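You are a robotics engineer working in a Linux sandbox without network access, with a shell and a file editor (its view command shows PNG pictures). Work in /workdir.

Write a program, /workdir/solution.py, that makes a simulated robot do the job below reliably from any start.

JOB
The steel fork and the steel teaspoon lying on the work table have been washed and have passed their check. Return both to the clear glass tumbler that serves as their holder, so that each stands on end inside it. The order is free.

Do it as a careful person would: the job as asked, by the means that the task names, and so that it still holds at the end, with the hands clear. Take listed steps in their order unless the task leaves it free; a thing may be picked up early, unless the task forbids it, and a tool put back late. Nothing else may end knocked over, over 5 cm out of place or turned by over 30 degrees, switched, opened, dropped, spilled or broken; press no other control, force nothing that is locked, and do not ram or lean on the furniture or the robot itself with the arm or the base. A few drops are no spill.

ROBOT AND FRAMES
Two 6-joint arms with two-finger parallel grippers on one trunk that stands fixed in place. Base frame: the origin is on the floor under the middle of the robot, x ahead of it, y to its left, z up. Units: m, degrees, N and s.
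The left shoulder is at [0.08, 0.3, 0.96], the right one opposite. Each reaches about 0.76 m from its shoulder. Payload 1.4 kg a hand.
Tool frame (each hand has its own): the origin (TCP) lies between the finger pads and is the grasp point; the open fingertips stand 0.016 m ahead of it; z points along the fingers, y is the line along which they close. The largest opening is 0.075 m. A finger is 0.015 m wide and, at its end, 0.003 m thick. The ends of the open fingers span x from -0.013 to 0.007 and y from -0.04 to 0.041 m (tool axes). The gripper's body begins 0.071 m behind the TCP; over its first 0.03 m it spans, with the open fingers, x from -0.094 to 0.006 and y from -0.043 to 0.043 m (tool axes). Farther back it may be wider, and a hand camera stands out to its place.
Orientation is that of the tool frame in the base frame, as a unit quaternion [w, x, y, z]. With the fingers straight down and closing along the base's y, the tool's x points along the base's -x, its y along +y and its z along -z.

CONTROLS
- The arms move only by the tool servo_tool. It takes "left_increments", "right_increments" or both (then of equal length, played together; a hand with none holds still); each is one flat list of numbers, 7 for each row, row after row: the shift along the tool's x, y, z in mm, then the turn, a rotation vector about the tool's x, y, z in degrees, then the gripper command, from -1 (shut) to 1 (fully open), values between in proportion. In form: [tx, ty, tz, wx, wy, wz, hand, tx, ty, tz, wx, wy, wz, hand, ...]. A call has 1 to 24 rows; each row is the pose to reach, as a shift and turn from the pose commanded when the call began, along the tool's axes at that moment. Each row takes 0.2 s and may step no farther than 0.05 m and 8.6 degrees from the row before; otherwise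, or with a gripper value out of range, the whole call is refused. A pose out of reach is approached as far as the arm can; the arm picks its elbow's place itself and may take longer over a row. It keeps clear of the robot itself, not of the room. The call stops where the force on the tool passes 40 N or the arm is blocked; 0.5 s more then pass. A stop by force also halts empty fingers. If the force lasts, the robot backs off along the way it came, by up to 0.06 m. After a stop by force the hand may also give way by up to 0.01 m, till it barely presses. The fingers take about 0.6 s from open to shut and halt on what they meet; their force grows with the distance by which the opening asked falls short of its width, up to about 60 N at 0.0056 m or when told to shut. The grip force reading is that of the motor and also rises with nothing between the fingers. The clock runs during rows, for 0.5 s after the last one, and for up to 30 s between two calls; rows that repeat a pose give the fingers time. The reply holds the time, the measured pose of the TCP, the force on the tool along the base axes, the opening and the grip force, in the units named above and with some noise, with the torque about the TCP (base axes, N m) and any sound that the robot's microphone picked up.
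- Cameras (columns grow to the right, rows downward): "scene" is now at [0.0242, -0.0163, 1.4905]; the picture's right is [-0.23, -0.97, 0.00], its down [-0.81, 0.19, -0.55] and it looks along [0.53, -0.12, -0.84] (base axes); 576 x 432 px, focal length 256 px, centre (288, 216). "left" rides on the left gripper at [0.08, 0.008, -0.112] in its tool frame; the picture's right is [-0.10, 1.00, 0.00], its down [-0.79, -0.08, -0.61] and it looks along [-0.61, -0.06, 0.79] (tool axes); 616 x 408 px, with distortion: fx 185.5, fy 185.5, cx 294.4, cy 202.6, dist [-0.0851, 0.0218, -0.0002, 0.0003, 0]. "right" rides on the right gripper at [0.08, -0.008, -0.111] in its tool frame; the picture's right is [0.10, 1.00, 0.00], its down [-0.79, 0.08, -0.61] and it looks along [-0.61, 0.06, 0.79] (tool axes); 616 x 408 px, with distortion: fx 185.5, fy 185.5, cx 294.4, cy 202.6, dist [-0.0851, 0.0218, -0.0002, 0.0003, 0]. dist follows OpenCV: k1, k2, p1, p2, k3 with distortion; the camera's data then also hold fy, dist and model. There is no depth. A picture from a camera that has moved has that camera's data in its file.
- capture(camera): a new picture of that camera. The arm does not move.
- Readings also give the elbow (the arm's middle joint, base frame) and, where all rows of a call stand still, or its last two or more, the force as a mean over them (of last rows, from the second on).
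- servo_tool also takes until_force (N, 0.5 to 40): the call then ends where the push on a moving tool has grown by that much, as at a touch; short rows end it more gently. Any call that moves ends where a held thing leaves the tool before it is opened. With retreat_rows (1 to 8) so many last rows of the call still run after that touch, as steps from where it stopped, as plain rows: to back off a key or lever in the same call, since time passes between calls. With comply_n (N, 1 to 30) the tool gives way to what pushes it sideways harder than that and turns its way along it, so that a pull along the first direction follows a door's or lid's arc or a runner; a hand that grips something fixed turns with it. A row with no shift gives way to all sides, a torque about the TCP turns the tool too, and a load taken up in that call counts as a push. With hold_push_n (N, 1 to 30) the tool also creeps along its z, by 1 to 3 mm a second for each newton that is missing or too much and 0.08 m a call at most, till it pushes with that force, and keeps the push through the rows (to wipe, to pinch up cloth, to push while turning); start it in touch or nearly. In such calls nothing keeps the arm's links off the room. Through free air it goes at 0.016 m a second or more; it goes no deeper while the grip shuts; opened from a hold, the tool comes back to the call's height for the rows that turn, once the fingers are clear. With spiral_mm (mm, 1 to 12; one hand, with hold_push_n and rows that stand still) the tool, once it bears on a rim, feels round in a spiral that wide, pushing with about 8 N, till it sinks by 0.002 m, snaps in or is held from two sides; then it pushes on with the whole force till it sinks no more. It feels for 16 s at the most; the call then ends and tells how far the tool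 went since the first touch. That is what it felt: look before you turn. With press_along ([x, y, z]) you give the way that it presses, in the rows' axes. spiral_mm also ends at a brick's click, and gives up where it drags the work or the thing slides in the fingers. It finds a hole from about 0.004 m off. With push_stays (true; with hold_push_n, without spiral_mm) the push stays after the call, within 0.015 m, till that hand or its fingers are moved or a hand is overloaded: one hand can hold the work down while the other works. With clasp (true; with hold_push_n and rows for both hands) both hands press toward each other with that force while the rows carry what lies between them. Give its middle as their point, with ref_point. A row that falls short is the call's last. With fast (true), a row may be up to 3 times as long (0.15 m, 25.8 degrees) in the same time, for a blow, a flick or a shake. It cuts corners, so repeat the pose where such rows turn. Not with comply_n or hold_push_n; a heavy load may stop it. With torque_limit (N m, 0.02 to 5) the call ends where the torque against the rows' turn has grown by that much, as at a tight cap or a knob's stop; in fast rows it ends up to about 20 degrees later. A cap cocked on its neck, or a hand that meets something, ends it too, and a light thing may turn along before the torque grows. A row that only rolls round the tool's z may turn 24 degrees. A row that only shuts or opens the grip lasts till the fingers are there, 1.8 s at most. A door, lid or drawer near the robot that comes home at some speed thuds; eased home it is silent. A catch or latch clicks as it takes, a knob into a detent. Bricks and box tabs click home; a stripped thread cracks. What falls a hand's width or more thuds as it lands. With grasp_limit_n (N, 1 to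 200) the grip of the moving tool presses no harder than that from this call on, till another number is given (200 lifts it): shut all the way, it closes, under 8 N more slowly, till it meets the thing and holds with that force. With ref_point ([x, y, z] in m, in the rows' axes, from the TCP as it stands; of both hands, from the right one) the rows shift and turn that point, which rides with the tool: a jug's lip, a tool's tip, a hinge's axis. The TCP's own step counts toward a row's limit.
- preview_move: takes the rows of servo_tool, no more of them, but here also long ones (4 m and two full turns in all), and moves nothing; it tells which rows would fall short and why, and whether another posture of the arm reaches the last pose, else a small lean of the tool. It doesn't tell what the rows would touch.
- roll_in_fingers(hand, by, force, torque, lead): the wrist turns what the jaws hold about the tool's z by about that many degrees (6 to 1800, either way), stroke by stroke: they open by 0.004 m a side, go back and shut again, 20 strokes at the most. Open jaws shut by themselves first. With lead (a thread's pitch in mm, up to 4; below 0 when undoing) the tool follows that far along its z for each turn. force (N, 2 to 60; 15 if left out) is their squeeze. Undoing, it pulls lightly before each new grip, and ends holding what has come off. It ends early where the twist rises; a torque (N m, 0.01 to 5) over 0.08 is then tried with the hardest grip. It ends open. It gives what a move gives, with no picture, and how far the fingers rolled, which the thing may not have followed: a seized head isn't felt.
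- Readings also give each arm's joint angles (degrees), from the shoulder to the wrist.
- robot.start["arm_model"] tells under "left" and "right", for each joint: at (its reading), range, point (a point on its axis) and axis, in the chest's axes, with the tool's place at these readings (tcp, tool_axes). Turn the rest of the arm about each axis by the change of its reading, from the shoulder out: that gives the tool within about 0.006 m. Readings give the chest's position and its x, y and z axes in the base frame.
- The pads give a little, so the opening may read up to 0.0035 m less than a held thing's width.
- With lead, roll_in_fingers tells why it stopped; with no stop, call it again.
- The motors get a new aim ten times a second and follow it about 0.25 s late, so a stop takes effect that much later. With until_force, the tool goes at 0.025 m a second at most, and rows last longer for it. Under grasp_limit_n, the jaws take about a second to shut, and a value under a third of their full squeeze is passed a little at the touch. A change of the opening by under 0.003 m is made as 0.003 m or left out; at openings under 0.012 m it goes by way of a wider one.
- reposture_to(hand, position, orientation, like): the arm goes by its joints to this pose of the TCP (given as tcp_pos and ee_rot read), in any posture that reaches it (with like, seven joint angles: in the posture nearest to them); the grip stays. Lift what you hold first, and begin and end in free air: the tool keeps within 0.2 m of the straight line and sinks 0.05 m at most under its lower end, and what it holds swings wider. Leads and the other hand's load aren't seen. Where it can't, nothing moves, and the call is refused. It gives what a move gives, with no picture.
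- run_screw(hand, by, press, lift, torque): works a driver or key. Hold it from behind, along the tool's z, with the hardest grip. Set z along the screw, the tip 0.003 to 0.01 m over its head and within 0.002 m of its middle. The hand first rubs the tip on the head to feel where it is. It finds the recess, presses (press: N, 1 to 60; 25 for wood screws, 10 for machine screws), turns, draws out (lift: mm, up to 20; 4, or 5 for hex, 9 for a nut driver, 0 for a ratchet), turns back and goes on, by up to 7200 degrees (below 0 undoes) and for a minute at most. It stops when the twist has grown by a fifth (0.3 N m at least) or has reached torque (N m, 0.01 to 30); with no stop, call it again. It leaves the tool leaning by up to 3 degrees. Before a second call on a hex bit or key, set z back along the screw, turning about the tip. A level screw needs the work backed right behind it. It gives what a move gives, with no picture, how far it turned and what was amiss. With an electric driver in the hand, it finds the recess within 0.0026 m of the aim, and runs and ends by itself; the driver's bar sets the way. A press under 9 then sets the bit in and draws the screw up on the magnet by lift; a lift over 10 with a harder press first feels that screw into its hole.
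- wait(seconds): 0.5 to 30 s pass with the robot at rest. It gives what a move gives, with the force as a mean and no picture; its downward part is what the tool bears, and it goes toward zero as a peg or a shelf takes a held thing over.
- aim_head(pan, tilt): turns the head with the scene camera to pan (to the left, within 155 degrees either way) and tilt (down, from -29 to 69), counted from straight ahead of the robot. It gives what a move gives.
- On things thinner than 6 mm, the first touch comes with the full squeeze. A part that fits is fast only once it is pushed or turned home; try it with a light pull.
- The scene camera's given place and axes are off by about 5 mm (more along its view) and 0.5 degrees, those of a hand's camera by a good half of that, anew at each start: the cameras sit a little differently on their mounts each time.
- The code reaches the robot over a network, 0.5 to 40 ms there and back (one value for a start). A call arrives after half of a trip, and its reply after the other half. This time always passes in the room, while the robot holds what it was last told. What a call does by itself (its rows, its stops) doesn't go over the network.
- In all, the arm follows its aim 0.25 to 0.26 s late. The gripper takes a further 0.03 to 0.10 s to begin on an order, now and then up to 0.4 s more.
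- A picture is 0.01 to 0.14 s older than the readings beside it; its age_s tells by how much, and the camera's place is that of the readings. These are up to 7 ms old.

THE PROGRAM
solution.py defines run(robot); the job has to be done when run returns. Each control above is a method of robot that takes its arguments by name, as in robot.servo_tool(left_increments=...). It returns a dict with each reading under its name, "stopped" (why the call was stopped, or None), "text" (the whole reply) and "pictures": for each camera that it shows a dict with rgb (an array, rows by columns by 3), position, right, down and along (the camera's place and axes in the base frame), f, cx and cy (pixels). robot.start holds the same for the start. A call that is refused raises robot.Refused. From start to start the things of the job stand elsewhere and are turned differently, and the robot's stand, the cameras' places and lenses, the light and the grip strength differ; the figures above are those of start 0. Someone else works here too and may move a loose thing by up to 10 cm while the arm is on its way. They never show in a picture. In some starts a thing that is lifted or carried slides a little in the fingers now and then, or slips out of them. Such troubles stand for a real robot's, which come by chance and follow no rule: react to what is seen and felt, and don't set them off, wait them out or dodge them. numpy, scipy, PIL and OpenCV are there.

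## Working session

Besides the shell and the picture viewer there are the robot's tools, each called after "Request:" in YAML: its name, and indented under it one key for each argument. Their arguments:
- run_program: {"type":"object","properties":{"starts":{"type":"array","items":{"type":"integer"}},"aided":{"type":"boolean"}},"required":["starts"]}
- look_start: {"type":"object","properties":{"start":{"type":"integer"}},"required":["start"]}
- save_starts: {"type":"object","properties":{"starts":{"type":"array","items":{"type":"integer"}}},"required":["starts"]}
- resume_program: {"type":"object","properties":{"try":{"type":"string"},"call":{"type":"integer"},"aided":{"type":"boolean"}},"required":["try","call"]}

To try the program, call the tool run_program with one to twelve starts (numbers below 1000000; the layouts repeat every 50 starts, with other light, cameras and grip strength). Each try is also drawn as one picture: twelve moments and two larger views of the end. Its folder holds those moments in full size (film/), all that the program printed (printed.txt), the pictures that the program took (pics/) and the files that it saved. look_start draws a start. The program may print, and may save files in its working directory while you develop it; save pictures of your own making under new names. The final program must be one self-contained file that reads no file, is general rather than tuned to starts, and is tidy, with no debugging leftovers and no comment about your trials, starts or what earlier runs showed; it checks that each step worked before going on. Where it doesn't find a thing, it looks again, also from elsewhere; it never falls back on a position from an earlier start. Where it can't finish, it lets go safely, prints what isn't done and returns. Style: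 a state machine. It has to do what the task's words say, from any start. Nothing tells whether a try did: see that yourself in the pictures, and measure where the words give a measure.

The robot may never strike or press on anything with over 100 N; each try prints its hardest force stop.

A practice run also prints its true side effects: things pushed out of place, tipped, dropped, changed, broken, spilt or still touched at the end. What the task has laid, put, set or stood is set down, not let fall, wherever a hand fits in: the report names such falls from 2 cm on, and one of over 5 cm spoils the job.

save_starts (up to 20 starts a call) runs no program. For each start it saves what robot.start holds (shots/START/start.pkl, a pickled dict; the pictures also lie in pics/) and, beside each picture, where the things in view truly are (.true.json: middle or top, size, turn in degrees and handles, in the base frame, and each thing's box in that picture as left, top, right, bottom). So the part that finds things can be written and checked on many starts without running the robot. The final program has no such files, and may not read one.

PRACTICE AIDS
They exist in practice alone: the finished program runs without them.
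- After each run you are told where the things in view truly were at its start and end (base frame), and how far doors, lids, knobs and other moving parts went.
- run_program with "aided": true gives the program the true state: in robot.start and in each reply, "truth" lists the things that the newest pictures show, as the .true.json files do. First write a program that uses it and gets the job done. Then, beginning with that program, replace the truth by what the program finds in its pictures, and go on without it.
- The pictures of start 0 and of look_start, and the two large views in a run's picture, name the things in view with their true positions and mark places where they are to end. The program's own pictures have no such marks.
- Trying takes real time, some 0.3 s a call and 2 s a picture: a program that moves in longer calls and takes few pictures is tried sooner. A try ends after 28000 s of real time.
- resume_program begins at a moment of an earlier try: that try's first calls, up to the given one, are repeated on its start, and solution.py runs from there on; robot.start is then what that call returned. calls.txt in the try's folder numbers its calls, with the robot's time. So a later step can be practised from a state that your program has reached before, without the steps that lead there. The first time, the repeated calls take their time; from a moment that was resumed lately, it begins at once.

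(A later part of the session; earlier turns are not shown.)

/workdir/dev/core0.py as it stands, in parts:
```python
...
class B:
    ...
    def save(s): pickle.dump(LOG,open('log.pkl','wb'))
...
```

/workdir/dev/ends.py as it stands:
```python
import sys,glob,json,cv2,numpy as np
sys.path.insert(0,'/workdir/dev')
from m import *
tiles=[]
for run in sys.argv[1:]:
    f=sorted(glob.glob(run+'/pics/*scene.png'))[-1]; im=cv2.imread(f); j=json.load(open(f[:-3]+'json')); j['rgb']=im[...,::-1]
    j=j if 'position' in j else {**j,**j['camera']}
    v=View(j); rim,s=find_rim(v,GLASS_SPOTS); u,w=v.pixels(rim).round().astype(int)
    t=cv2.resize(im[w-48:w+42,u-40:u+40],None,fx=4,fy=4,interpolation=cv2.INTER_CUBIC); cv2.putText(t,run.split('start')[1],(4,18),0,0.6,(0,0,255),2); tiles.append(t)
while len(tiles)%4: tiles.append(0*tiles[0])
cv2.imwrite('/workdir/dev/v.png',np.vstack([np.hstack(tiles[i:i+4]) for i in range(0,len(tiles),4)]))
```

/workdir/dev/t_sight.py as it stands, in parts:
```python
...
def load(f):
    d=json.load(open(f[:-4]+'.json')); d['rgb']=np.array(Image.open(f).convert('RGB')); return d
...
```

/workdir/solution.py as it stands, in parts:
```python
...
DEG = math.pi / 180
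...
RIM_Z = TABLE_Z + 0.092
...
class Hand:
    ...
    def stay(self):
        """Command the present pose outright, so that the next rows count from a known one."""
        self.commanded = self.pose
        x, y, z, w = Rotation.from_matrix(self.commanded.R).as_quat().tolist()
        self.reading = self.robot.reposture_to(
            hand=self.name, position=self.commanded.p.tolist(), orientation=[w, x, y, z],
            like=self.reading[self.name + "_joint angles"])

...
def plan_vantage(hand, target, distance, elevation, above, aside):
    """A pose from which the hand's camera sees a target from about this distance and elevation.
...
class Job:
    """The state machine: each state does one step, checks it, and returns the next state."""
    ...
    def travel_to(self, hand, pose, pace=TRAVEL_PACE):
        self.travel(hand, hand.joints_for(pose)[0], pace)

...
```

View /workdir/dev/v2.png

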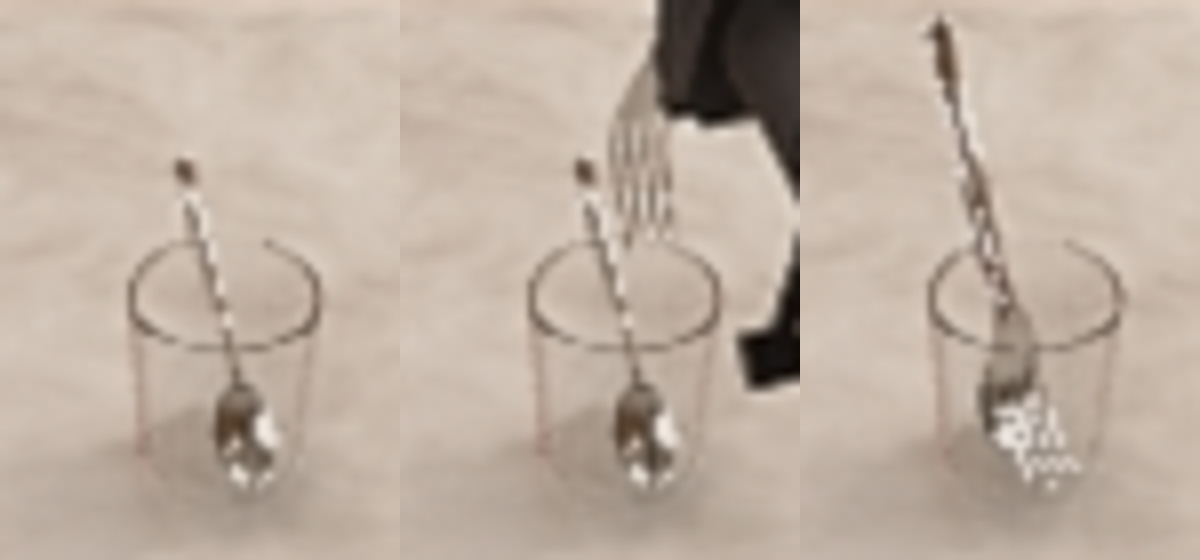

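Request:
run_program:
  starts: [472,473,474,475,476,477,478,479,480,481,482,483]

```text
start 472: the program ran to its end; ended at 143 s after 72 calls; force stops 0; side effects: none; picture: runs/068_start472/film.png
truly, at the start (base frame, m): fork middle [0.489, 0.14, 0.911], turned 57.0 degrees; tumbler top [0.695, -0.025, 0.912], turned -89.0 degrees; teaspoon middle [0.532, -0.255, 0.907], turned 83.0 degrees; cutlery drawer middle [0.556, 0.077, 0.768], slid to 0.0 (shut 0.0, open 0.34); utensil drawer middle [0.556, -0.5, 0.768], slid to 0.0 (shut 0.0, open 0.34)
truly, at the end (base frame, m): fork middle [0.712, -0.051, 0.992], turned 129.0 degrees; teaspoon middle [0.722, -0.027, 0.974], turned -131.0 degrees; utensil drawer middle [0.556, -0.5, 0.768], slid to 0.0 (shut 0.0, open 0.34)
truly, parts that move: cutlery drawer slides from 0 (shut) to 340 (open) mm: 0 at the start, 0 to 0 on the way, 0 at the end; utensil drawer slides from 0 (shut) to 340 (open) mm: 0 at the start, 0 to 0 on the way, 0 at the end; wire clamp lever turns from 0 (shut) to 155 (open) degrees: -0 at the start, -0 to -0 on the way, -0 at the end; wooden jar lid turns from 0 (shut) to 125 (open) degrees: -0 at the start, -0 to -0 on the way, -0 at the end; wire clamp loop turns from 0 (shut) to 235 (open) degrees: -0.3 at the start, -0.3 to -0.3 on the way, -0.3 at the end
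The teaspoon stands in the glass.
The fork stands in the glass.

start 473: the program ran to its end; ended at 117 s after 68 calls; force stops 0; side effects: none; picture: runs/068_start473/film.png
truly, at the start (base frame, m): fork middle [0.415, 0.218, 0.911], turned -91.0 degrees; tumbler top [0.6, -0.061, 0.912], turned -38.0 degrees; teaspoon middle [0.402, -0.137, 0.907], turned 140.0 degrees; cutlery drawer middle [0.506, 0.127, 0.768], slid to 0.0 (shut 0.0, open 0.34); utensil drawer middle [0.506, -0.45, 0.768], slid to 0.0 (shut 0.0, open 0.34)
truly, at the end (base frame, m): fork middle [0.628, -0.074, 0.991], turned 155.0 degrees; tumbler top [0.6, -0.061, 0.912], turned -38.0 degrees; teaspoon middle [0.629, -0.062, 0.975], turned -131.0 degrees; utensil drawer middle [0.506, -0.45, 0.768], slid to 0.0 (shut 0.0, open 0.34)
truly, parts that move: cutlery drawer slides from 0 (shut) to 340 (open) mm: 0 at the start, 0 to 0 on the way, 0 at the end; utensil drawer slides from 0 (shut) to 340 (open) mm: 0 at the start, 0 to 0 on the way, 0 at the end; wire clamp lever turns from 0 (shut) to 155 (open) degrees: -0 at the start, -0 to -0 on the way, -0 at the end; wire clamp bow slides from 0 (shut) to 9 (open) mm: 1.5 at the start, 1.5 to 1.5 on the way, 1.5 at the end; wooden jar lid turns from 0 (shut) to 125 (open) degrees: -0 at the start, -0 to -0 on the way, -0 at the end
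The teaspoon stands in the glass.
The fork stands in the glass.

start 474: the program ran to its end; ended at 192 s after 106 calls; force stops 0; side effects: none; picture: runs/068_start474/film.png
truly, at the start (base frame, m): fork middle [0.474, 0.24, 0.911], turned -117.0 degrees; tumbler top [0.735, -0.014, 0.912], turned 119.0 degrees; teaspoon middle [0.581, -0.108, 0.907], turned 15.0 degrees; utensil drawer middle [0.606, -0.45, 0.768], slid to 0.0 (shut 0.0, open 0.34); cutlery drawer middle [0.606, 0.127, 0.768], slid to 0.0 (shut 0.0, open 0.34)
truly, at the end (base frame, m): fork middle [0.761, -0.032, 0.99], turned 145.0 degrees; tumbler top [0.735, -0.014, 0.912], turned 119.0 degrees; teaspoon middle [0.762, -0.025, 0.975], turned -151.0 degrees
truly, parts that move: utensil drawer slides from 0 (shut) to 340 (open) mm: 0 at the start, 0 to 0 on the way, 0 at the end; cutlery drawer slides from 0 (shut) to 340 (open) mm: 0 at the start, 0 to 0 on the way, 0 at the end; wire clamp lever turns from 0 (shut) to 155 (open) degrees: -0 at the start, -0 to -0 on the way, -0 at the end; wooden jar lid turns from 0 (shut) to 125 (open) degrees: -0 at the start, -0 to -0 on the way, -0 at the end; wire clamp loop turns from 0 (shut) to 235 (open) degrees: -0.3 at the start, -0.3 to -0.3 on the way, -0.3 at the end; wire clamp bow slides from 0 (shut) to 9 (open) mm: 1.5 at the start, 1.5 to 1.5 on the way, 1.5 at the end
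The teaspoon stands in the glass.
The fork stands in the glass.

start 475: the program ran to its end; ended at 136 s after 79 calls; force stops 0; side effects: none; picture: runs/068_start475/film.png
truly, at the start (base frame, m): fork middle [0.413, 0.244, 0.911], turned 142.0 degrees; tumbler top [0.723, 0.047, 0.912], turned 74.0 degrees; teaspoon middle [0.327, -0.149, 0.907], turned -79.0 degrees; utensil drawer middle [0.506, -0.5, 0.768], slid to 0.0 (shut 0.0, open 0.34); cutlery drawer middle [0.506, 0.077, 0.768], slid to 0.0 (shut 0.0, open 0.34)
truly, at the end (base frame, m): fork middle [0.749, 0.032, 0.99], turned 155.0 degrees; teaspoon middle [0.749, 0.04, 0.976], turned -139.0 degrees; utensil drawer middle [0.506, -0.5, 0.768], slid to 0.0 (shut 0.0, open 0.34)
truly, parts that move: utensil drawer slides from 0 (shut) to 340 (open) mm: 0 at the start, 0 to 0 on the way, 0 at the end; cutlery drawer slides from 0 (shut) to 340 (open) mm: 0 at the start, 0 to 0 on the way, 0 at the end; wire clamp lever turns from 0 (shut) to 155 (open) degrees: -0 at the start, -0 to -0 on the way, -0 at the end; wire clamp bow slides from 0 (shut) to 9 (open) mm: 1.5 at the start, 1.5 to 1.5 on the way, 1.5 at the end; wooden jar lid turns from 0 (shut) to 125 (open) degrees: -0 at the start, -0 to -0 on the way, -0 at the end
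The teaspoon stands in the glass.
The fork stands in the glass.

start 476: the program ran to its end; ended at 130 s after 71 calls; force stops 0; side effects: none; picture: runs/068_start476/film.png
truly, at the start (base frame, m): fork middle [0.382, 0.09, 0.911], turned 41.0 degrees; tumbler top [0.585, 0.145, 0.912], turned 121.0 degrees; teaspoon middle [0.347, -0.104, 0.907], turned -90.0 degrees; tumbler middle [0.585, 0.145, 0.946], turned 121.0 degrees; cutlery drawer middle [0.506, 0.127, 0.768], slid to 0.0 (shut 0.0, open 0.34); utensil drawer middle [0.506, -0.45, 0.768], slid to 0.0 (shut 0.0, open 0.34)
truly, at the end (base frame, m): fork middle [0.615, 0.136, 0.99], turned 164.0 degrees; tumbler top [0.585, 0.145, 0.912], turned 122.0 degrees; teaspoon middle [0.614, 0.148, 0.975], turned -122.0 degrees; utensil drawer middle [0.506, -0.45, 0.768], slid to 0.0 (shut 0.0, open 0.34)
truly, parts that move: cutlery drawer slides from 0 (shut) to 340 (open) mm: 0 at the start, 0 to 0 on the way, 0 at the end; utensil drawer slides from 0 (shut) to 340 (open) mm: 0 at the start, 0 to 0 on the way, 0 at the end; wire clamp bow slides from 0 (shut) to 9 (open) mm: 1.5 at the start, 1.5 to 1.5 on the way, 1.5 at the end; wire clamp lever turns from 0 (shut) to 155 (open) degrees: -0 at the start, -0 to -0 on the way, -0 at the end; wooden jar lid turns from 0 (shut) to 125 (open) degrees: -0 at the start, -0 to -0 on the way, -0 at the end
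The teaspoon stands in the glass.
The fork stands in the glass.

start 477: the program ran to its end; ended at 125 s after 67 calls; force stops 0; side effects: none; picture: runs/068_start477/film.png
truly, at the start (base frame, m): fork middle [0.434, 0.225, 0.911], turned -167.0 degrees; tumbler top [0.735, -0.077, 0.912], turned 104.0 degrees; teaspoon middle [0.479, -0.144, 0.907], turned 124.0 degrees; utensil drawer middle [0.506, -0.55, 0.768], slid to 0.0 (shut 0.0, open 0.34); cutlery drawer middle [0.506, 0.027, 0.768], slid to 0.0 (shut 0.0, open 0.34)
truly, at the end (base frame, m): fork middle [0.765, -0.085, 0.994], turned 152.0 degrees; tumbler top [0.735, -0.077, 0.912], turned 104.0 degrees; teaspoon middle [0.748, -0.09, 0.969], turned 174.0 degrees; utensil drawer middle [0.506, -0.55, 0.768], slid to 0.0 (shut 0.0, open 0.34)
truly, parts that move: utensil drawer slides from 0 (shut) to 340 (open) mm: 0 at the start, 0 to 0 on the way, 0 at the end; cutlery drawer slides from 0 (shut) to 340 (open) mm: 0 at the start, 0 to 0 on the way, 0 at the end; wire clamp lever turns from 0 (shut) to 155 (open) degrees: -0 at the start, -0 to -0 on the way, -0 at the end; wire clamp bow slides from 0 (shut) to 9 (open) mm: 1.5 at the start, 1.5 to 1.5 on the way, 1.5 at the end; wooden jar lid turns from 0 (shut) to 125 (open) degrees: -0 at the start, -0 to -0 on the way, -0 at the end
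The teaspoon stands in the glass.
The fork stands in the glass.

start 478: the program ran to its end; ended at 230 s after 124 calls; force stops 0; side effects: none; picture: runs/068_start478/film.png
truly, at the start (base frame, m): fork middle [0.489, -0.1, 0.911], turned -86.0 degrees; tumbler top [0.818, -0.214, 0.912], turned 22.0 degrees; teaspoon middle [0.449, -0.286, 0.907], turned -177.0 degrees; cutlery drawer middle [0.606, -0.073, 0.768], slid to 0.0 (shut 0.0, open 0.34)
truly, at the end (base frame, m): fork middle [0.85, -0.214, 0.992], turned -172.0 degrees; tumbler top [0.818, -0.214, 0.912], turned 22.0 degrees; teaspoon middle [0.84, -0.197, 0.974], turned 169.0 degrees
truly, parts that move: cutlery drawer slides from 0 (shut) to 340 (open) mm: 0 at the start, 0 to 0 on the way, 0 at the end; utensil drawer slides from 0 (shut) to 340 (open) mm: 0 at the start, 0 to 0 on the way, 0 at the end; wire clamp lever turns from 0 (shut) to 155 (open) degrees: -0 at the start, -0 to -0 on the way, -0 at the end; wire clamp bow slides from 0 (shut) to 9 (open) mm: 1.5 at the start, 1.5 to 1.5 on the way, 1.5 at the end; wooden jar lid turns from 0 (shut) to 125 (open) degrees: -0 at the start, -0 to -0 on the way, -0 at the end
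The teaspoon stands in the glass.
The fork stands in the glass.

start 479: the program ran to its end; ended at 182 s after 102 calls; force stops 0; side effects: none; picture: runs/068_start479/film.png
truly, at the start (base frame, m): fork middle [0.492, 0.087, 0.911], turned -124.0 degrees; tumbler top [0.706, -0.109, 0.912], turned -27.0 degrees; teaspoon middle [0.446, -0.126, 0.907], turned -144.0 degrees; utensil drawer middle [0.606, -0.5, 0.768], slid to 0.0 (shut 0.0, open 0.34); cutlery drawer middle [0.606, 0.077, 0.768], slid to 0.0 (shut 0.0, open 0.34); tumbler middle [0.706, -0.109, 0.946], turned -27.0 degrees
truly, at the end (base frame, m): fork middle [0.734, -0.102, 0.992], turned -165.0 degrees; tumbler top [0.706, -0.109, 0.912], turned -27.0 degrees; teaspoon middle [0.734, -0.104, 0.975], turned -120.0 degrees
truly, parts that move: utensil drawer slides from 0 (shut) to 340 (open) mm: 0 at the start, 0 to 0 on the way, 0 at the end; cutlery drawer slides from 0 (shut) to 340 (open) mm: 0 at the start, 0 to 0 on the way, 0 at the end; wire clamp lever turns from 0 (shut) to 155 (open) degrees: -0 at the start, -0 to -0 on the way, -0 at the end; wooden jar lid turns from 0 (shut) to 125 (open) degrees: -0 at the start, -0 to -0 on the way, -0 at the end
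The teaspoon stands in the glass.
The fork stands in the glass.

start 480: the program ran to its end; ended at 226 s after 120 calls; force stops 0; side effects: none; picture: runs/068_start480/film.png
truly, at the start (base frame, m): fork middle [0.505, 0.142, 0.911], turned -67.0 degrees; tumbler top [0.764, -0.028, 0.912], turned -140.0 degrees; teaspoon middle [0.525, -0.099, 0.907], turned 116.0 degrees; utensil drawer middle [0.606, -0.45, 0.768], slid to 0.0 (shut 0.0, open 0.34); cutlery drawer middle [0.606, 0.127, 0.768], slid to 0.0 (shut 0.0, open 0.34)
truly, at the end (base frame, m): fork middle [0.79, -0.012, 0.99], turned -149.0 degrees; tumbler top [0.764, -0.028, 0.912], turned -140.0 degrees; teaspoon middle [0.792, -0.02, 0.976], turned 147.0 degrees
truly, parts that move: utensil drawer slides from 0 (shut) to 340 (open) mm: 0 at the start, 0 to 0 on the way, 0 at the end; cutlery drawer slides from 0 (shut) to 340 (open) mm: 0 at the start, 0 to 0 on the way, 0 at the end; wire clamp lever turns from 0 (shut) to 155 (open) degrees: -0 at the start, -0 to -0 on the way, -0 at the end; wooden jar lid turns from 0 (shut) to 125 (open) degrees: -0 at the start, -0 to -0 on the way, -0 at the end; wire clamp bow slides from 0 (shut) to 9 (open) mm: 1.5 at the start, 1.5 to 1.5 on the way, 1.5 at the end; wire clamp loop turns from 0 (shut) to 235 (open) degrees: -0.3 at the start, -0.3 to -0.3 on the way, -0.3 at the end
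The teaspoon stands in the glass.
The fork stands in the glass.

start 481: the program ran to its end; ended at 236 s after 131 calls; force stops 0; side effects: none; picture: runs/068_start481/film.png
truly, at the start (base frame, m): fork middle [0.517, 0.141, 0.911], turned -75.0 degrees; tumbler top [0.744, -0.062, 0.912], turned 143.0 degrees; teaspoon middle [0.59, -0.081, 0.907], turned -131.0 degrees; utensil drawer middle [0.606, -0.55, 0.768], slid to 0.0 (shut 0.0, open 0.34); cutlery drawer middle [0.606, 0.027, 0.768], slid to 0.0 (shut 0.0, open 0.34)
truly, at the end (base frame, m): fork middle [0.764, -0.056, 0.995], turned -157.0 degrees; tumbler top [0.741, -0.066, 0.912], turned 142.0 degrees
truly, parts that move: utensil drawer slides from 0 (shut) to 340 (open) mm: 0 at the start, 0 to 0 on the way, 0 at the end; cutlery drawer slides from 0 (shut) to 340 (open) mm: 0 at the start, 0 to 0 on the way, 0 at the end; wire clamp bow slides from 0 (shut) to 9 (open) mm: 1.5 at the start, 1.5 to 1.5 on the way, 1.5 at the end; wire clamp lever turns from 0 (shut) to 155 (open) degrees: -0 at the start, -0 to -0 on the way, -0 at the end; wooden jar lid turns from 0 (shut) to 125 (open) degrees: -0 at the start, -0 to -0 on the way, -0 at the end
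The teaspoon stands in the glass.
The fork stands in the glass.

start 482: the program ran to its end; ended at 189 s after 100 calls; force stops 0; side effects: none; picture: runs/068_start482/film.png
truly, at the start (base frame, m): fork middle [0.507, 0.239, 0.911], turned -71.0 degrees; tumbler top [0.695, 0.055, 0.912], turned 122.0 degrees; teaspoon middle [0.473, -0.008, 0.907], turned -147.0 degrees; utensil drawer middle [0.506, -0.5, 0.768], slid to 0.0 (shut 0.0, open 0.34); cutlery drawer middle [0.506, 0.077, 0.768], slid to 0.0 (shut 0.0, open 0.34)
truly, at the end (base frame, m): fork middle [0.723, 0.043, 0.991], turned 158.0 degrees; tumbler top [0.695, 0.055, 0.912], turned 122.0 degrees; teaspoon middle [0.723, 0.046, 0.975], turned -149.0 degrees; utensil drawer middle [0.506, -0.5, 0.768], slid to 0.0 (shut 0.0, open 0.34)
truly, parts that move: utensil drawer slides from 0 (shut) to 340 (open) mm: 0 at the start, 0 to 0 on the way, 0 at the end; cutlery drawer slides from 0 (shut) to 340 (open) mm: 0 at the start, 0 to 0 on the way, 0 at the end; wire clamp bow slides from 0 (shut) to 9 (open) mm: 1.5 at the start, 1.5 to 1.5 on the way, 1.5 at the end; wire clamp lever turns from 0 (shut) to 155 (open) degrees: -0 at the start, -0 to -0 on the way, -0 at the end; wooden jar lid turns from 0 (shut) to 125 (open) degrees: -0 at the start, -0 to -0 on the way, -0 at the end
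Setback in step 'approach': the teaspoon is not where it was seen
The teaspoon stands in the glass.
The fork stands in the glass.

start 483: the program ran to its end; ended at 290 s after 129 calls; force stops 0; side effects: none; picture: runs/068_start483/film.png
truly, at the start (base frame, m): fork middle [0.563, 0.193, 0.911], turned -102.0 degrees; tumbler top [0.749, -0.029, 0.912], turned 178.0 degrees; teaspoon middle [0.459, -0.237, 0.907], turned -157.0 degrees; cutlery drawer middle [0.556, 0.077, 0.768], slid to 0.0 (shut 0.0, open 0.34); utensil drawer middle [0.556, -0.5, 0.768], slid to 0.0 (shut 0.0, open 0.34)
truly, at the end (base frame, m): fork middle [0.739, 0.0, 0.99], turned -70.0 degrees; tumbler top [0.749, -0.029, 0.912], turned 178.0 degrees; teaspoon middle [0.756, -0.005, 0.973], turned -161.0 degrees; utensil drawer middle [0.556, -0.5, 0.768], slid to 0.0 (shut 0.0, open 0.34)
truly, parts that move: cutlery drawer slides from 0 (shut) to 340 (open) mm: 0 at the start, 0 to 0 on the way, 0 at the end; utensil drawer slides from 0 (shut) to 340 (open) mm: 0 at the start, 0 to 0 on the way, 0 at the end; wire clamp lever turns from 0 (shut) to 155 (open) degrees: -0 at the start, -0 to -0 on the way, -0 at the end; wire clamp bow slides from 0 (shut) to 9 (open) mm: 1.5 at the start, 1.5 to 1.5 on the way, 1.5 at the end; wooden jar lid turns from 0 (shut) to 125 (open) degrees: -0 at the start, -0 to -0 on the way, -0 at the end; wire clamp loop turns from 0 (shut) to 235 (open) degrees: -0.3 at the start, -0.3 to -0.3 on the way, -0.3 at the end
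Setback in step 'approach': the fork is not where it was seen
The teaspoon stands in the glass.
Not confirmed: the fork was put in the glass but is not seen.
```

```bash
cd /workdir && python dev/ends.py runs/068* && cat src/20_vision.py
```

```text
# ---------------------------------------------------------------- vision

class View:
    """A picture with its camera's pose and lens."""

    def __init__(self, picture):
        self.rgb = picture["rgb"].astype(np.float32) + 8
        axes = Rotation.from_matrix(np.c_[picture["right"], picture["down"], picture["along"]])
        self.pose = Pose(np.array(picture["position"], float), axes.as_matrix())
        self.focal = np.array([picture["f"], picture.get("fy", picture["f"])])
        self.centre = np.array([picture["cx"], picture["cy"]]) - 0.5
        self.radial = picture.get("dist", (0.0, 0.0))[:2]
        self.visible = np.ones(self.rgb.shape[:2], np.uint8)

    def pixels(self, points):
        local = (points - self.pose.p) @ self.pose.R
        flat = local[..., :2] / np.maximum(local[..., 2:], 0.005)
        square = flat[..., :1] ** 2 + flat[..., 1:] ** 2
        bend = 1 + square * (self.radial[0] + square * self.radial[1])
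        return np.clip(flat * bend * self.focal + self.centre, -2000, 2000)

    @staticmethod
    def read(image, pixels):
        """The image's values at these pixels; zero outside it."""
        flat = pixels.reshape(-1, 2).astype(np.float32)
        block = np.pad(flat, ((0, 1024 - len(flat) % 1024), (0, 0))).reshape(-1, 1024, 2)
        values = cv2.remap(image, block, None, cv2.INTER_LINEAR).reshape(-1, *image.shape[2:])
        return values[:len(flat)].reshape(pixels.shape[:-1] + image.shape[2:])

    def sample(self, image, points):
        return self.read(image, self.pixels(points))

    def scale(self, point):
        """Pixels per metre at this point."""
        return self.focal[0] / np.linalg.norm(point - self.pose.p)

    def silhouette(self, points):
        """A mask of the convex body with these corners, and of a little around it."""
        mask = np.zeros_like(self.visible)
        cv2.fillConvexPoly(mask, cv2.convexHull(self.pixels(points).round().astype(np.int32)), 1)
        return cv2.dilate(mask, disc(6))

    def hide_gripper(self, hand):
        parts = [[(x, side * (hand.gap / 2 + y), z) for x, y, z in FINGER_CORNERS]
                 for side in (1, -1)]
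        for corners in parts + [PALM_CORNERS]:
            self.visible &= 1 - self.silhouette(hand.pose.place(np.array(corners)))


def disc(diameter):
    size = 2 * round(diameter / 2) + 1
    return cv2.getStructuringElement(cv2.MORPH_ELLIPSE, (size, size))


def blurred(image, sigma):
    return cv2.GaussianBlur(image, (0, 0), sigma)


def small_patches(mask, size):
    """Those connected parts of a mask that are smaller than a square of this size."""
    _, labels, stats, _ = cv2.connectedComponentsWithStats(mask, connectivity=4)
    return (stats[:, cv2.CC_STAT_AREA] < size ** 2)[labels] & (mask > 0)


def climb(score, seeds, steps, climbers=16):
    """Improve the best of the seeds (rows of parameters); returns the winner and its score."""
    values = np.concatenate([score(part) for part in np.array_split(seeds, len(seeds) // 2000 + 1)])
    points = seeds[np.argsort(-values)[:climbers]]
    moves = np.transpose(grid(*[(0, -1, 1)] * len(steps))) * steps
    for size in (1, 1, 1, 1, 0.5, 0.5, 0.5, 0.25, 0.25):
        trials = points[:, None] + size * moves
        values = score(trials.reshape(-1, len(steps))).reshape(len(points), -1)
        points = trials[np.arange(len(points)), values.argmax(1)]
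    return points[values.max(1).argmax()], values.max()


def table_spots(centre, half_x, half_y, step):
    x, y = grid(spread(half_x, step), spread(half_y, step))
    return np.c_[centre[0] + x, centre[1] + y, np.full(len(x), TABLE_Z)]


def ring(count, radius=RIM_RADIUS):
    return radius * level(np.arange(count) * math.tau / count)


class Tabletop:
    """Sorts a picture into bare table, glinting steel and large things that hide the table.

    Within `radius` of `centre`, most of what the picture shows has to be bare table.
    """

    def __init__(self, view, centre, radius):
        self.view = view
        self.scale = scale = view.scale(centre)
        spots = table_spots(centre, radius, radius, 0.01)
        spots = spots[view.sample(view.visible, spots) > 0]
        if len(spots) < 10:
            raise Setback("the table is out of view")
        light = np.log(view.rgb)
        shade = blurred(light, 0.0006 * scale + 0.1)
        shade -= np.median(view.sample(shade, spots), 0)
        bare = (np.ptp(shade, axis=-1) < 0.12) & (np.abs(shade[..., 1]) < 0.35) & (view.visible > 0)
        for _ in range(2):
            weight = bare.astype(np.float32)
            ground = (blurred(shade * weight[..., None], 0.016 * scale)
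                      / (blurred(weight, 0.016 * scale)[..., None] + 1e-4))
            contrast = np.abs(shade - ground).max(-1)
            bare &= contrast < 0.1

        close = scale > 600
        plain = ((contrast < 0.2) | (view.visible == 0)).astype(np.uint8)
        clutter = (plain == 0) | small_patches(plain, 0.12 * scale)
        covered = cv2.morphologyEx(clutter.astype(np.uint8), cv2.MORPH_OPEN,
                                   disc((0.09 if close else 0.05) * scale))
        brim = view.pixels(centre) - view.pixels(centre - TABLE_THICKNESS * UP)
        covered |= cv2.warpAffine(covered, np.c_[np.eye(2), brim], covered.shape[::-1])
        self.table = view.visible & (1 - cv2.dilate(covered, disc(4)))
        self.unexplained = view.visible.copy()

        if close:       # fine detail tells even pale steel from its shadow
            detail = blurred(np.abs(blurred(light, 0.7) - blurred(light, 1.4)).max(-1), 0.8) + 0.001
            floor = np.maximum(1.6 * np.median(view.sample(detail, spots)),
                               0.08 * cv2.dilate(detail, disc(12)))
            self.steel = np.clip(np.log(detail / floor) / 1.4, 0, 1)
            smooth = (self.steel < 0.5) | (view.visible == 0)
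            self.steel[small_patches(smooth.astype(np.uint8), 0.04 * scale)] = 1
            self.halo = 0.001 + 5 / scale
        else:
            detail = cv2.morphologyEx(shade, cv2.MORPH_GRADIENT, disc(2)).max(-1)
            self.steel = np.tanh(np.maximum(detail - 0.04, 0) / 0.2
                                 + np.maximum(contrast - 0.25, 0) / 0.4)
            self.halo = 0.001 + 2.5 / scale

    def fit(self, shape, poses_of, seeds, steps, known, doubt):
        """The best of the poses that `poses_of` makes from rows of parameters, and its score.

        A pose scores, up to 1, by steel within its outline and none around it, less its `doubt`.
        """
        station = np.linspace(0.001, shape.length - 0.001, round(shape.length / 0.004))[:, None]
        half = shape.width(station) / 2
        inside = shape.points(station, half * [-0.95, -0.3, 0.3, 0.95]).reshape(-1, 3)
        beside = shape.points(station, (half + self.halo) * [-1, 1]).reshape(-1, 3)
        past = self.halo * np.array([[1], [1.5], [2.5]])
        ends = np.r_[-past, shape.length + past]
        beyond = shape.points(ends, shape.width(ends) * [-0.3, 0, 0.3]).reshape(-1, 3)
        steel = self.steel * known
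        signs = np.dstack([(steel - np.float32(0.3) * known) / 0.7, np.ones_like(steel)])

        def score(rows):
            poses = poses_of(rows)
            filled, in_picture = self.view.sample(signs, poses.place(inside)).mean(-2).T
            spilt = (self.view.sample(steel, poses.place(beside)).mean(-1)
                     + 0.3 * self.view.sample(steel, poses.place(beyond)).mean(-1))
            return (filled - spilt) / np.maximum(in_picture, 0.7) - doubt(rows)

        spine = shape.points(np.linspace(0.006, shape.length - 0.006, 10))
        along = self.view.sample(cv2.dilate(steel, disc(0.004 * self.scale)),
                                 poses_of(seeds).place(spine)).mean(-1)
        best, value = climb(score, seeds[np.argsort(doubt(seeds) - along)[:4000]], steps)
        return poses_of(best[None])[0], value

    def find_lying(self, shape, spots):
        """The best fit of a lying piece with its middle near one of the spots."""
        def doubt(rows):        # what lies amid other things is likely to be one of them
            return 0.15 * (self.room(lying(*rows.T).place(shape.spine(3))).max(-1) < 0.03)

        known = self.table & self.unexplained
        marks = self.view.sample(cv2.dilate(self.steel * known, disc(2)), spots)
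        index, heading = grid(np.argsort(-marks)[:2000], np.arange(0, 360, 6) * DEG)
        return self.fit(shape, lambda rows: lying(*rows.T), np.c_[spots[index, :2], heading],
                        [0.002, 0.002, 1.5 * DEG], known, doubt)

    def find_near(self, shape, place, height_felt):
        """The best fit near a place; the wrist's give makes the table seem raised and sloping."""
        def poses_of(rows):
            twist, slope = rows[:, 3:].T
            return place @ Pose(rows[:, :3], turn_about("z", twist) @ turn_about("y", slope))

        def doubt(rows):
            along, _, rise, twist, slope = rows.T
            return ((along / 0.15) ** 2 + (rise / (0.02 if height_felt else 0.08)) ** 2
                    + 0.25 * (np.cos(twist) < 0) + (slope / (30 * DEG)) ** 2)

        if height_felt:
            seeds = grid(spread(0.024, 0.004), spread(0.016, 0.002), [0.0],
                         spread(8, 2) * DEG, spread(6, 3) * DEG)
        else:
            seeds = grid(spread(0.042, 0.007), spread(0.042, 0.003), [-0.003, 0.004, 0.012, 0.022],
                         np.r_[spread(12, 3), 180 + spread(12, 3)] * DEG, [0.0])
        return self.fit(shape, poses_of, np.transpose(seeds),
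                        [0.003, 0.0015, 0.003, 1.2 * DEG, 1.5 * DEG], self.table, doubt)

    def find_standing(self, shape, glass, expected):
        """The best fit of a piece with its head on the glass's floor and its handle on the rim.

        Leaning toward the camera and away from it look alike: an `expected` pose tips the scale.
        """
        tip, rest = shape.points(np.array([0.0, 0.09]))
        chord = turn_about("y", math.atan2(tip[2] - rest[2], 0.09))

        def poses_of(rows):
            x, y, bearing, spin = rows.T
            foot = np.c_[glass[0] + x, glass[1] + y, np.full(len(x), GLASS_FLOOR_Z)]
            down = unit(foot - glass - (BORE_RADIUS - 0.002) * level(bearing))
            axes = (turn_about("z", azimuth_of(down)) @ turn_about("y", -np.arcsin(down[:, 2]))
                    @ turn_about("x", spin) @ chord)
            return Pose(foot - axes @ tip, axes)

        def doubt(rows):
            x, y, bearing, _ = rows.T
            astray = 1 + np.cos(bearing - azimuth_of(expected.R[:, 0])) if expected else 0
            return (np.hypot(x, y) / 0.04) ** 12 + 0.15 * astray

        seeds = np.transpose(grid(spread(0.03, 0.006), spread(0.03, 0.006),
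                                  np.arange(0, 360, 10) * DEG, np.arange(0, 360, 45) * DEG))
        rim = self.view.pixels(glass + ring(48)).round().astype(np.int32)
        known = self.unexplained.copy()
        cv2.polylines(known, [rim], True, 0, round(self.halo * self.scale))
        return self.fit(shape, poses_of, seeds[np.hypot(*seeds.T[:2]) < 0.031],
                        [0.002, 0.002, 3 * DEG, 12 * DEG], known, doubt)

    def room(self, points):
        """How far each point is from the table's edge and from large things on it."""
        step = 0.005
        x, y = np.meshgrid(np.arange(0, 1, step), np.arange(-0.6, 0.6, step))
        table = self.view.sample(self.table, np.stack([x, y, np.full(x.shape, TABLE_Z)], -1))
        distances = step * cv2.distanceTransform(table, cv2.DIST_L2, 5)
        return View.read(distances, (points[..., :2] + [0, 0.6]) / step)

    def explain(self, shape, pose):
        """Keep a piece that has been recognised from being taken for the other one."""
        outline = pose.place(shape.outline().reshape(-1, 3))
        for first in range(0, len(outline) - 3, 6):
            self.unexplained &= 1 - self.view.silhouette(outline[first:first + 9])

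    def leave_out(self, glass):
        """Keep the glass from being taken for something that lies on the table."""
        rim = glass + ring(16)
        self.table &= 1 - self.view.silhouette(np.r_[rim, rim + (TABLE_Z - RIM_Z) * UP])


def rim_scorer(view, width):
    """A function that tells, up to 1, how much of each ring shows as a thin dark line."""
    light = blurred(np.log(view.rgb[..., :2].mean(-1)), 0.6)

    def score(rings):
        pixels = view.pixels(rings)
        tangent = np.roll(pixels, 1, -2) - np.roll(pixels, -1, -2)
        across = width * unit(tangent[..., ::-1] * [1, -1] + 1e-9)
        line, one, other = (view.read(light, pixels + side * across) for side in (0, 1, -1))
        depth = np.minimum(one, other) - line
        return np.tanh(np.maximum(depth, -0.01) / 0.08).mean(-1)

    return score


def find_rim(view, spots):
    """The middle of the rim that fits best over one of the spots, and its score."""
    score, circle = rim_scorer(view, 2.0), ring(32)
    best, value = climb(lambda rows: score(np.insert(rows, 2, RIM_Z, 1)[:, None] + circle),
                        spots[:, :2], [0.0015, 0.0015])
    return np.r_[best, RIM_Z], value


def sight_rim(view, tool, glass):
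    """Fit the rim in a hand's picture, allowing for the give in its wrist.

    Returns the tool's true pose in the frame of its reading, the rim's middle and the score.
    """
    score, circle = rim_scorer(view, 2.5), ring(48)
    away = unit((glass - view.pose.p) * [1, 1, 0])

    def unpack(rows):
        give = turn(rows[:, :3])
        return Pose(WRIST_PIVOT - give @ WRIST_PIVOT, give), glass + rows[:, 3:] * away

    def rate(rows):
        give, middle = unpack(rows)
        seen = (tool @ give.inverse() @ tool.inverse()).place(middle[:, None] + circle)
        return score(seen) - (rows[:, 3] / 0.12) ** 2

    seeds = np.transpose(grid(spread(7.8, 0.6) * DEG, spread(9, 0.3) * DEG, [0.0],
                              spread(0.036, 0.012)))
    best, value = climb(rate, seeds, [0.2 * DEG, 0.15 * DEG, 0.8 * DEG, 0.003])
    give, middle = unpack(best[None])
    return give[0], middle[0], value
```

View /workdir/dev/v.png

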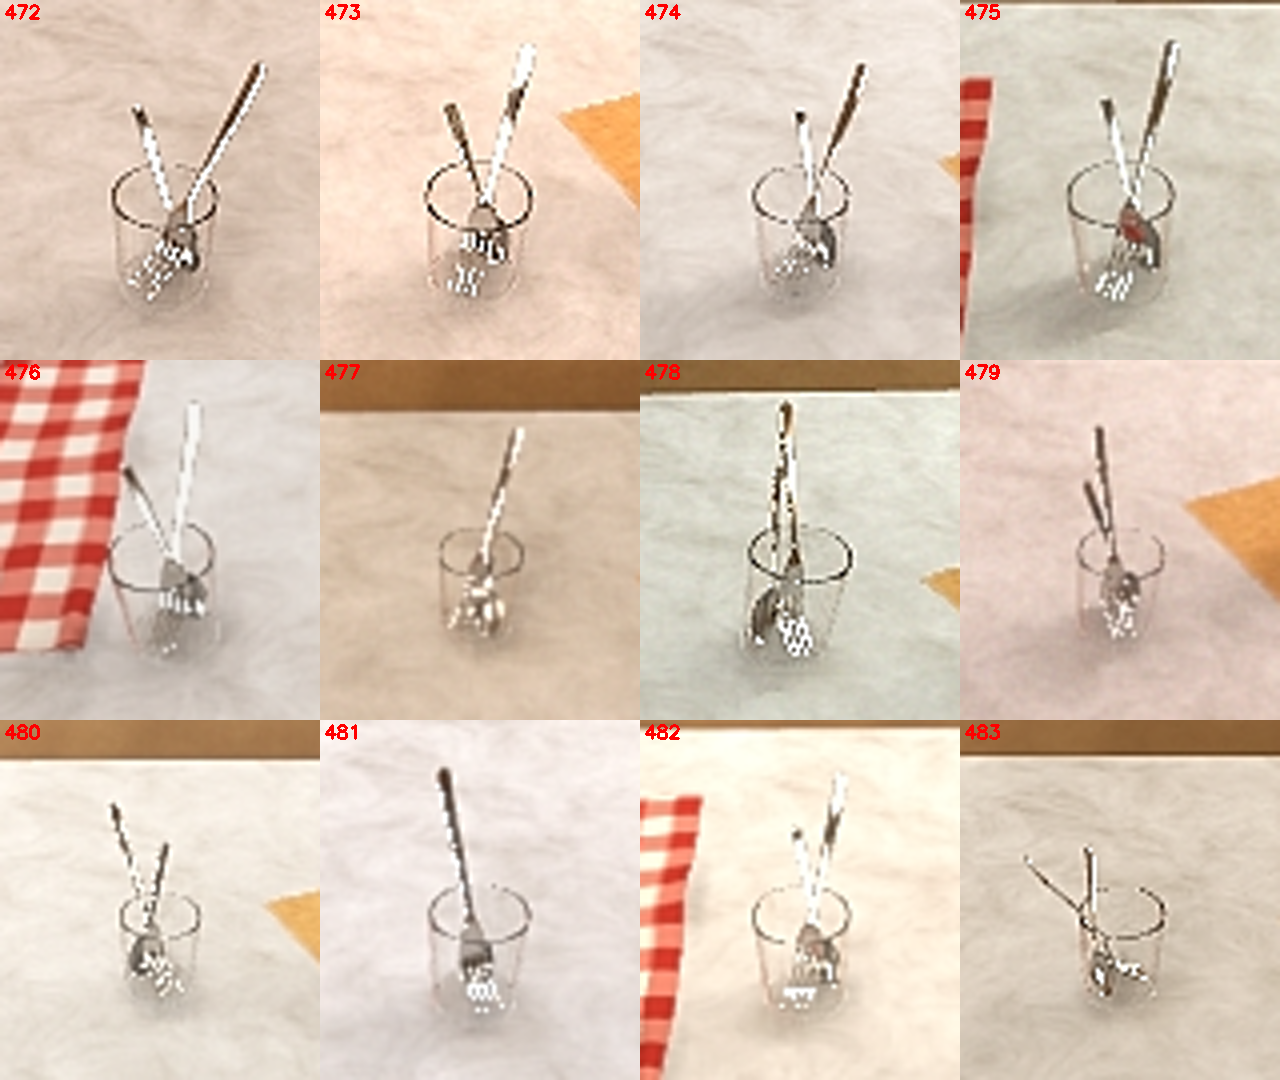

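```bash
cd /workdir && cat > dev/zoom.py <<'EOF'
import glob,json,sys,numpy as np
from PIL import Image
d0=sys.argv[1]; g=np.array([float(sys.argv[2]),float(sys.argv[3]),0.99])
fs=sorted(glob.glob(d0+'/pics/*scene.png'))[-3:]
W=Image.new('RGB',(1200,560))
for i,f in enumerate(fs):
    c=json.load(open(f[:-4]+'.json')); d=g-c['position']
    u=c['cx']+c['f']*(d@c['right'])/(d@c['along']); v=c['cy']+c['f']*(d@c['down'])/(d@c['along'])
    s=c['f']/256
    W.paste(Image.open(f).crop((int(u-25*s),int(v-40*s),int(u+25*s),int(v+30*s))).resize((400,560),Image.BICUBIC),(400*i,0))
W.save('/workdir/dev/v2.png'); print(fs)
EOF
python dev/zoom.py runs/068_start481 0.743 -0.064; ls runs/068_start481/pics | grep png | tail -5
```

```text
['runs/068_start481/pics/117_scene.png', 'runs/068_start481/pics/140_scene.png', 'runs/068_start481/pics/158_scene.png']
121_right.png
131_right.png
136_right.png
140_scene.png
158_scene.png
```

View /workdir/dev/v2.png

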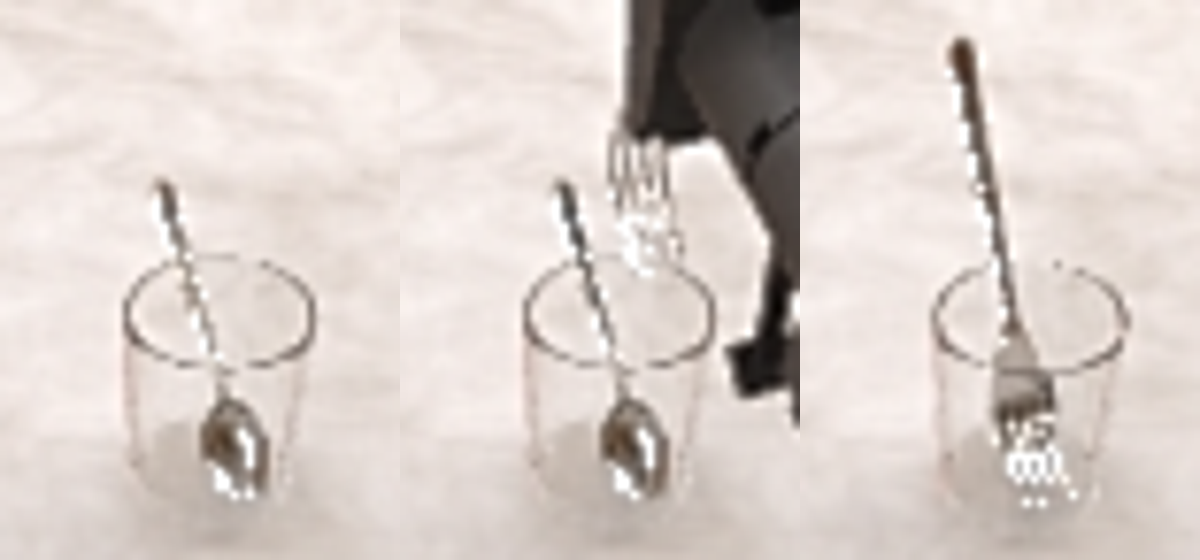

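View /workdir/runs/068_start481/film.png

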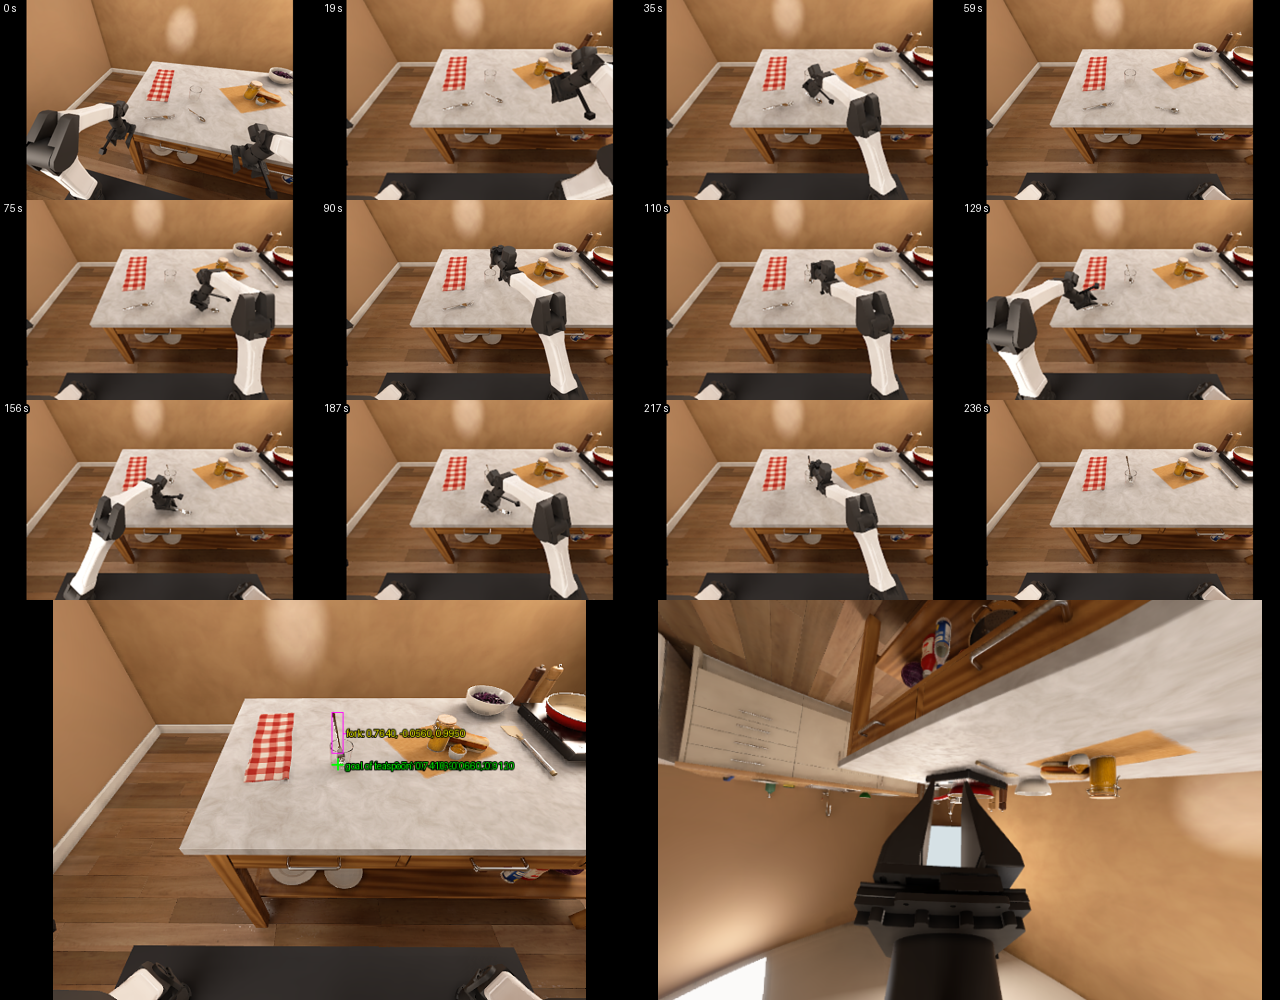

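```bash
cd /workdir && tail -3 runs/068_start481/calls.txt | cut -c1-200; tail -2 runs/067_start467/calls.txt | cut -c1-200; cp dev/final_066.py solution.py && cat >> solution.py <<'EOF'


def run(robot):
    job = Job(robot)
    for hand in job.hands:
        hand.stay()
    job.glass = np.array([0.746, -0.05, RIM_Z])
    hand = job.hands[0]
    job.travel_to(hand, plan_vantage(hand, job.glass, 0.25, 30 * DEG, 14 * DEG, 0.0))
    r = robot.capture(camera="left")
    print([(t["name"], t.get("centre"), t.get("tilt")) for t in r.get("truth", [])])
EOF
```

```text
129 234.5 s servo_tool
130 235.5 s aim_head
131 235.6 s capture
142 273.2 s aim_head
143 273.2 s capture
```

Request:
resume_program:
  try: "runs/068_start481"
  call: 131
  aided: true

```text
start 481: the program ran to its end; ended at 244 s after 5 calls; force stops 0; side effects: none; picture: runs/069_start481/film.png
truly, at the start (base frame, m): fork middle [0.517, 0.141, 0.911], turned -75.0 degrees; tumbler top [0.744, -0.062, 0.912], turned 143.0 degrees; teaspoon middle [0.59, -0.081, 0.907], turned -131.0 degrees; utensil drawer middle [0.606, -0.55, 0.768], slid to 0.0 (shut 0.0, open 0.34); cutlery drawer middle [0.606, 0.027, 0.768], slid to 0.0 (shut 0.0, open 0.34)
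truly, at the end (base frame, m): fork middle [0.764, -0.056, 0.995], turned -157.0 degrees; tumbler top [0.741, -0.066, 0.912], turned 142.0 degrees; teaspoon middle [0.768, -0.059, 0.976], turned -150.0 degrees; tumbler middle [0.741, -0.066, 0.946], turned 142.0 degrees; cutlery drawer middle [0.606, 0.027, 0.768], slid to 0.0 (shut 0.0, open 0.34); red checked tea towel middle [0.89, 0.206, 0.901], its own corners [[0.652, 0.274, 0.901], [0.654, 0.269, 0.903], [1.111, 0.29, 0.903], [1.113, 0.292, 0.901]], 54% lying open
truly, parts that move: utensil drawer slides from 0 (shut) to 340 (open) mm: 0 at the start, 0 to 0 on the way, 0 at the end; cutlery drawer slides from 0 (shut) to 340 (open) mm: 0 at the start, 0 to 0 on the way, 0 at the end; wire clamp bow slides from 0 (shut) to 9 (open) mm: 1.5 at the start, 1.5 to 1.5 on the way, 1.5 at the end; wire clamp lever turns from 0 (shut) to 155 (open) degrees: -0 at the start, -0 to -0 on the way, -0 at the end; wooden jar lid turns from 0 (shut) to 125 (open) degrees: -0 at the start, -0 to -0 on the way, -0 at the end
[('fork', [0.764, -0.056, 0.995], 62), ('tumbler', None, None), ('teaspoon', [0.768, -0.059, 0.976], 68), ('tumbler', [0.741, -0.066, 0.946], 0), ('cutlery drawer', [0.606, 0.027, 0.768], None), ('red checked tea towel', [0.89, 0.206, 0.901], None)]
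```

```bash
cd /workdir && cp dev/final_066.py solution.py && ls runs/068_start483/pics | grep png | tail -8; cat runs/068_start483/pics/$(ls runs/068_start483/pics | grep json | tail -1) | head -c 900; echo; python - <<'EOF'
import glob
from PIL import Image
fs=sorted(glob.glob('/workdir/runs/068_start483/pics/*.png'))[-4:]
W=Image.new('RGB',(1232,816))
for i,f in enumerate(fs): W.paste(Image.open(f),(616*(i%2),408*(i//2)))
W.save('/workdir/dev/v2.png'); print(fs)
EOF
```

```text
114_right.png
119_right.png
123_scene.png
142_scene.png
144_left.png
148_right.png
152_left.png
155_right.png
{"position": [0.3955, -0.1794, 1.1902], "right": [-0.4136, 0.9075, -0.0735], "down": [-0.0361, 0.0643, 0.9973], "along": [0.9098, 0.4151, 0.0063], "f": 185.5, "cx": 294.4, "cy": 202.6, "fy": 185.5, "dist": [-0.0851, 0.0218, -0.0002, 0.0003, 0], "model": "radial", "age_s": 0.017}
['/workdir/runs/068_start483/pics/144_left.png', '/workdir/runs/068_start483/pics/148_right.png', '/workdir/runs/068_start483/pics/152_left.png', '/workdir/runs/068_start483/pics/155_right.png']
```

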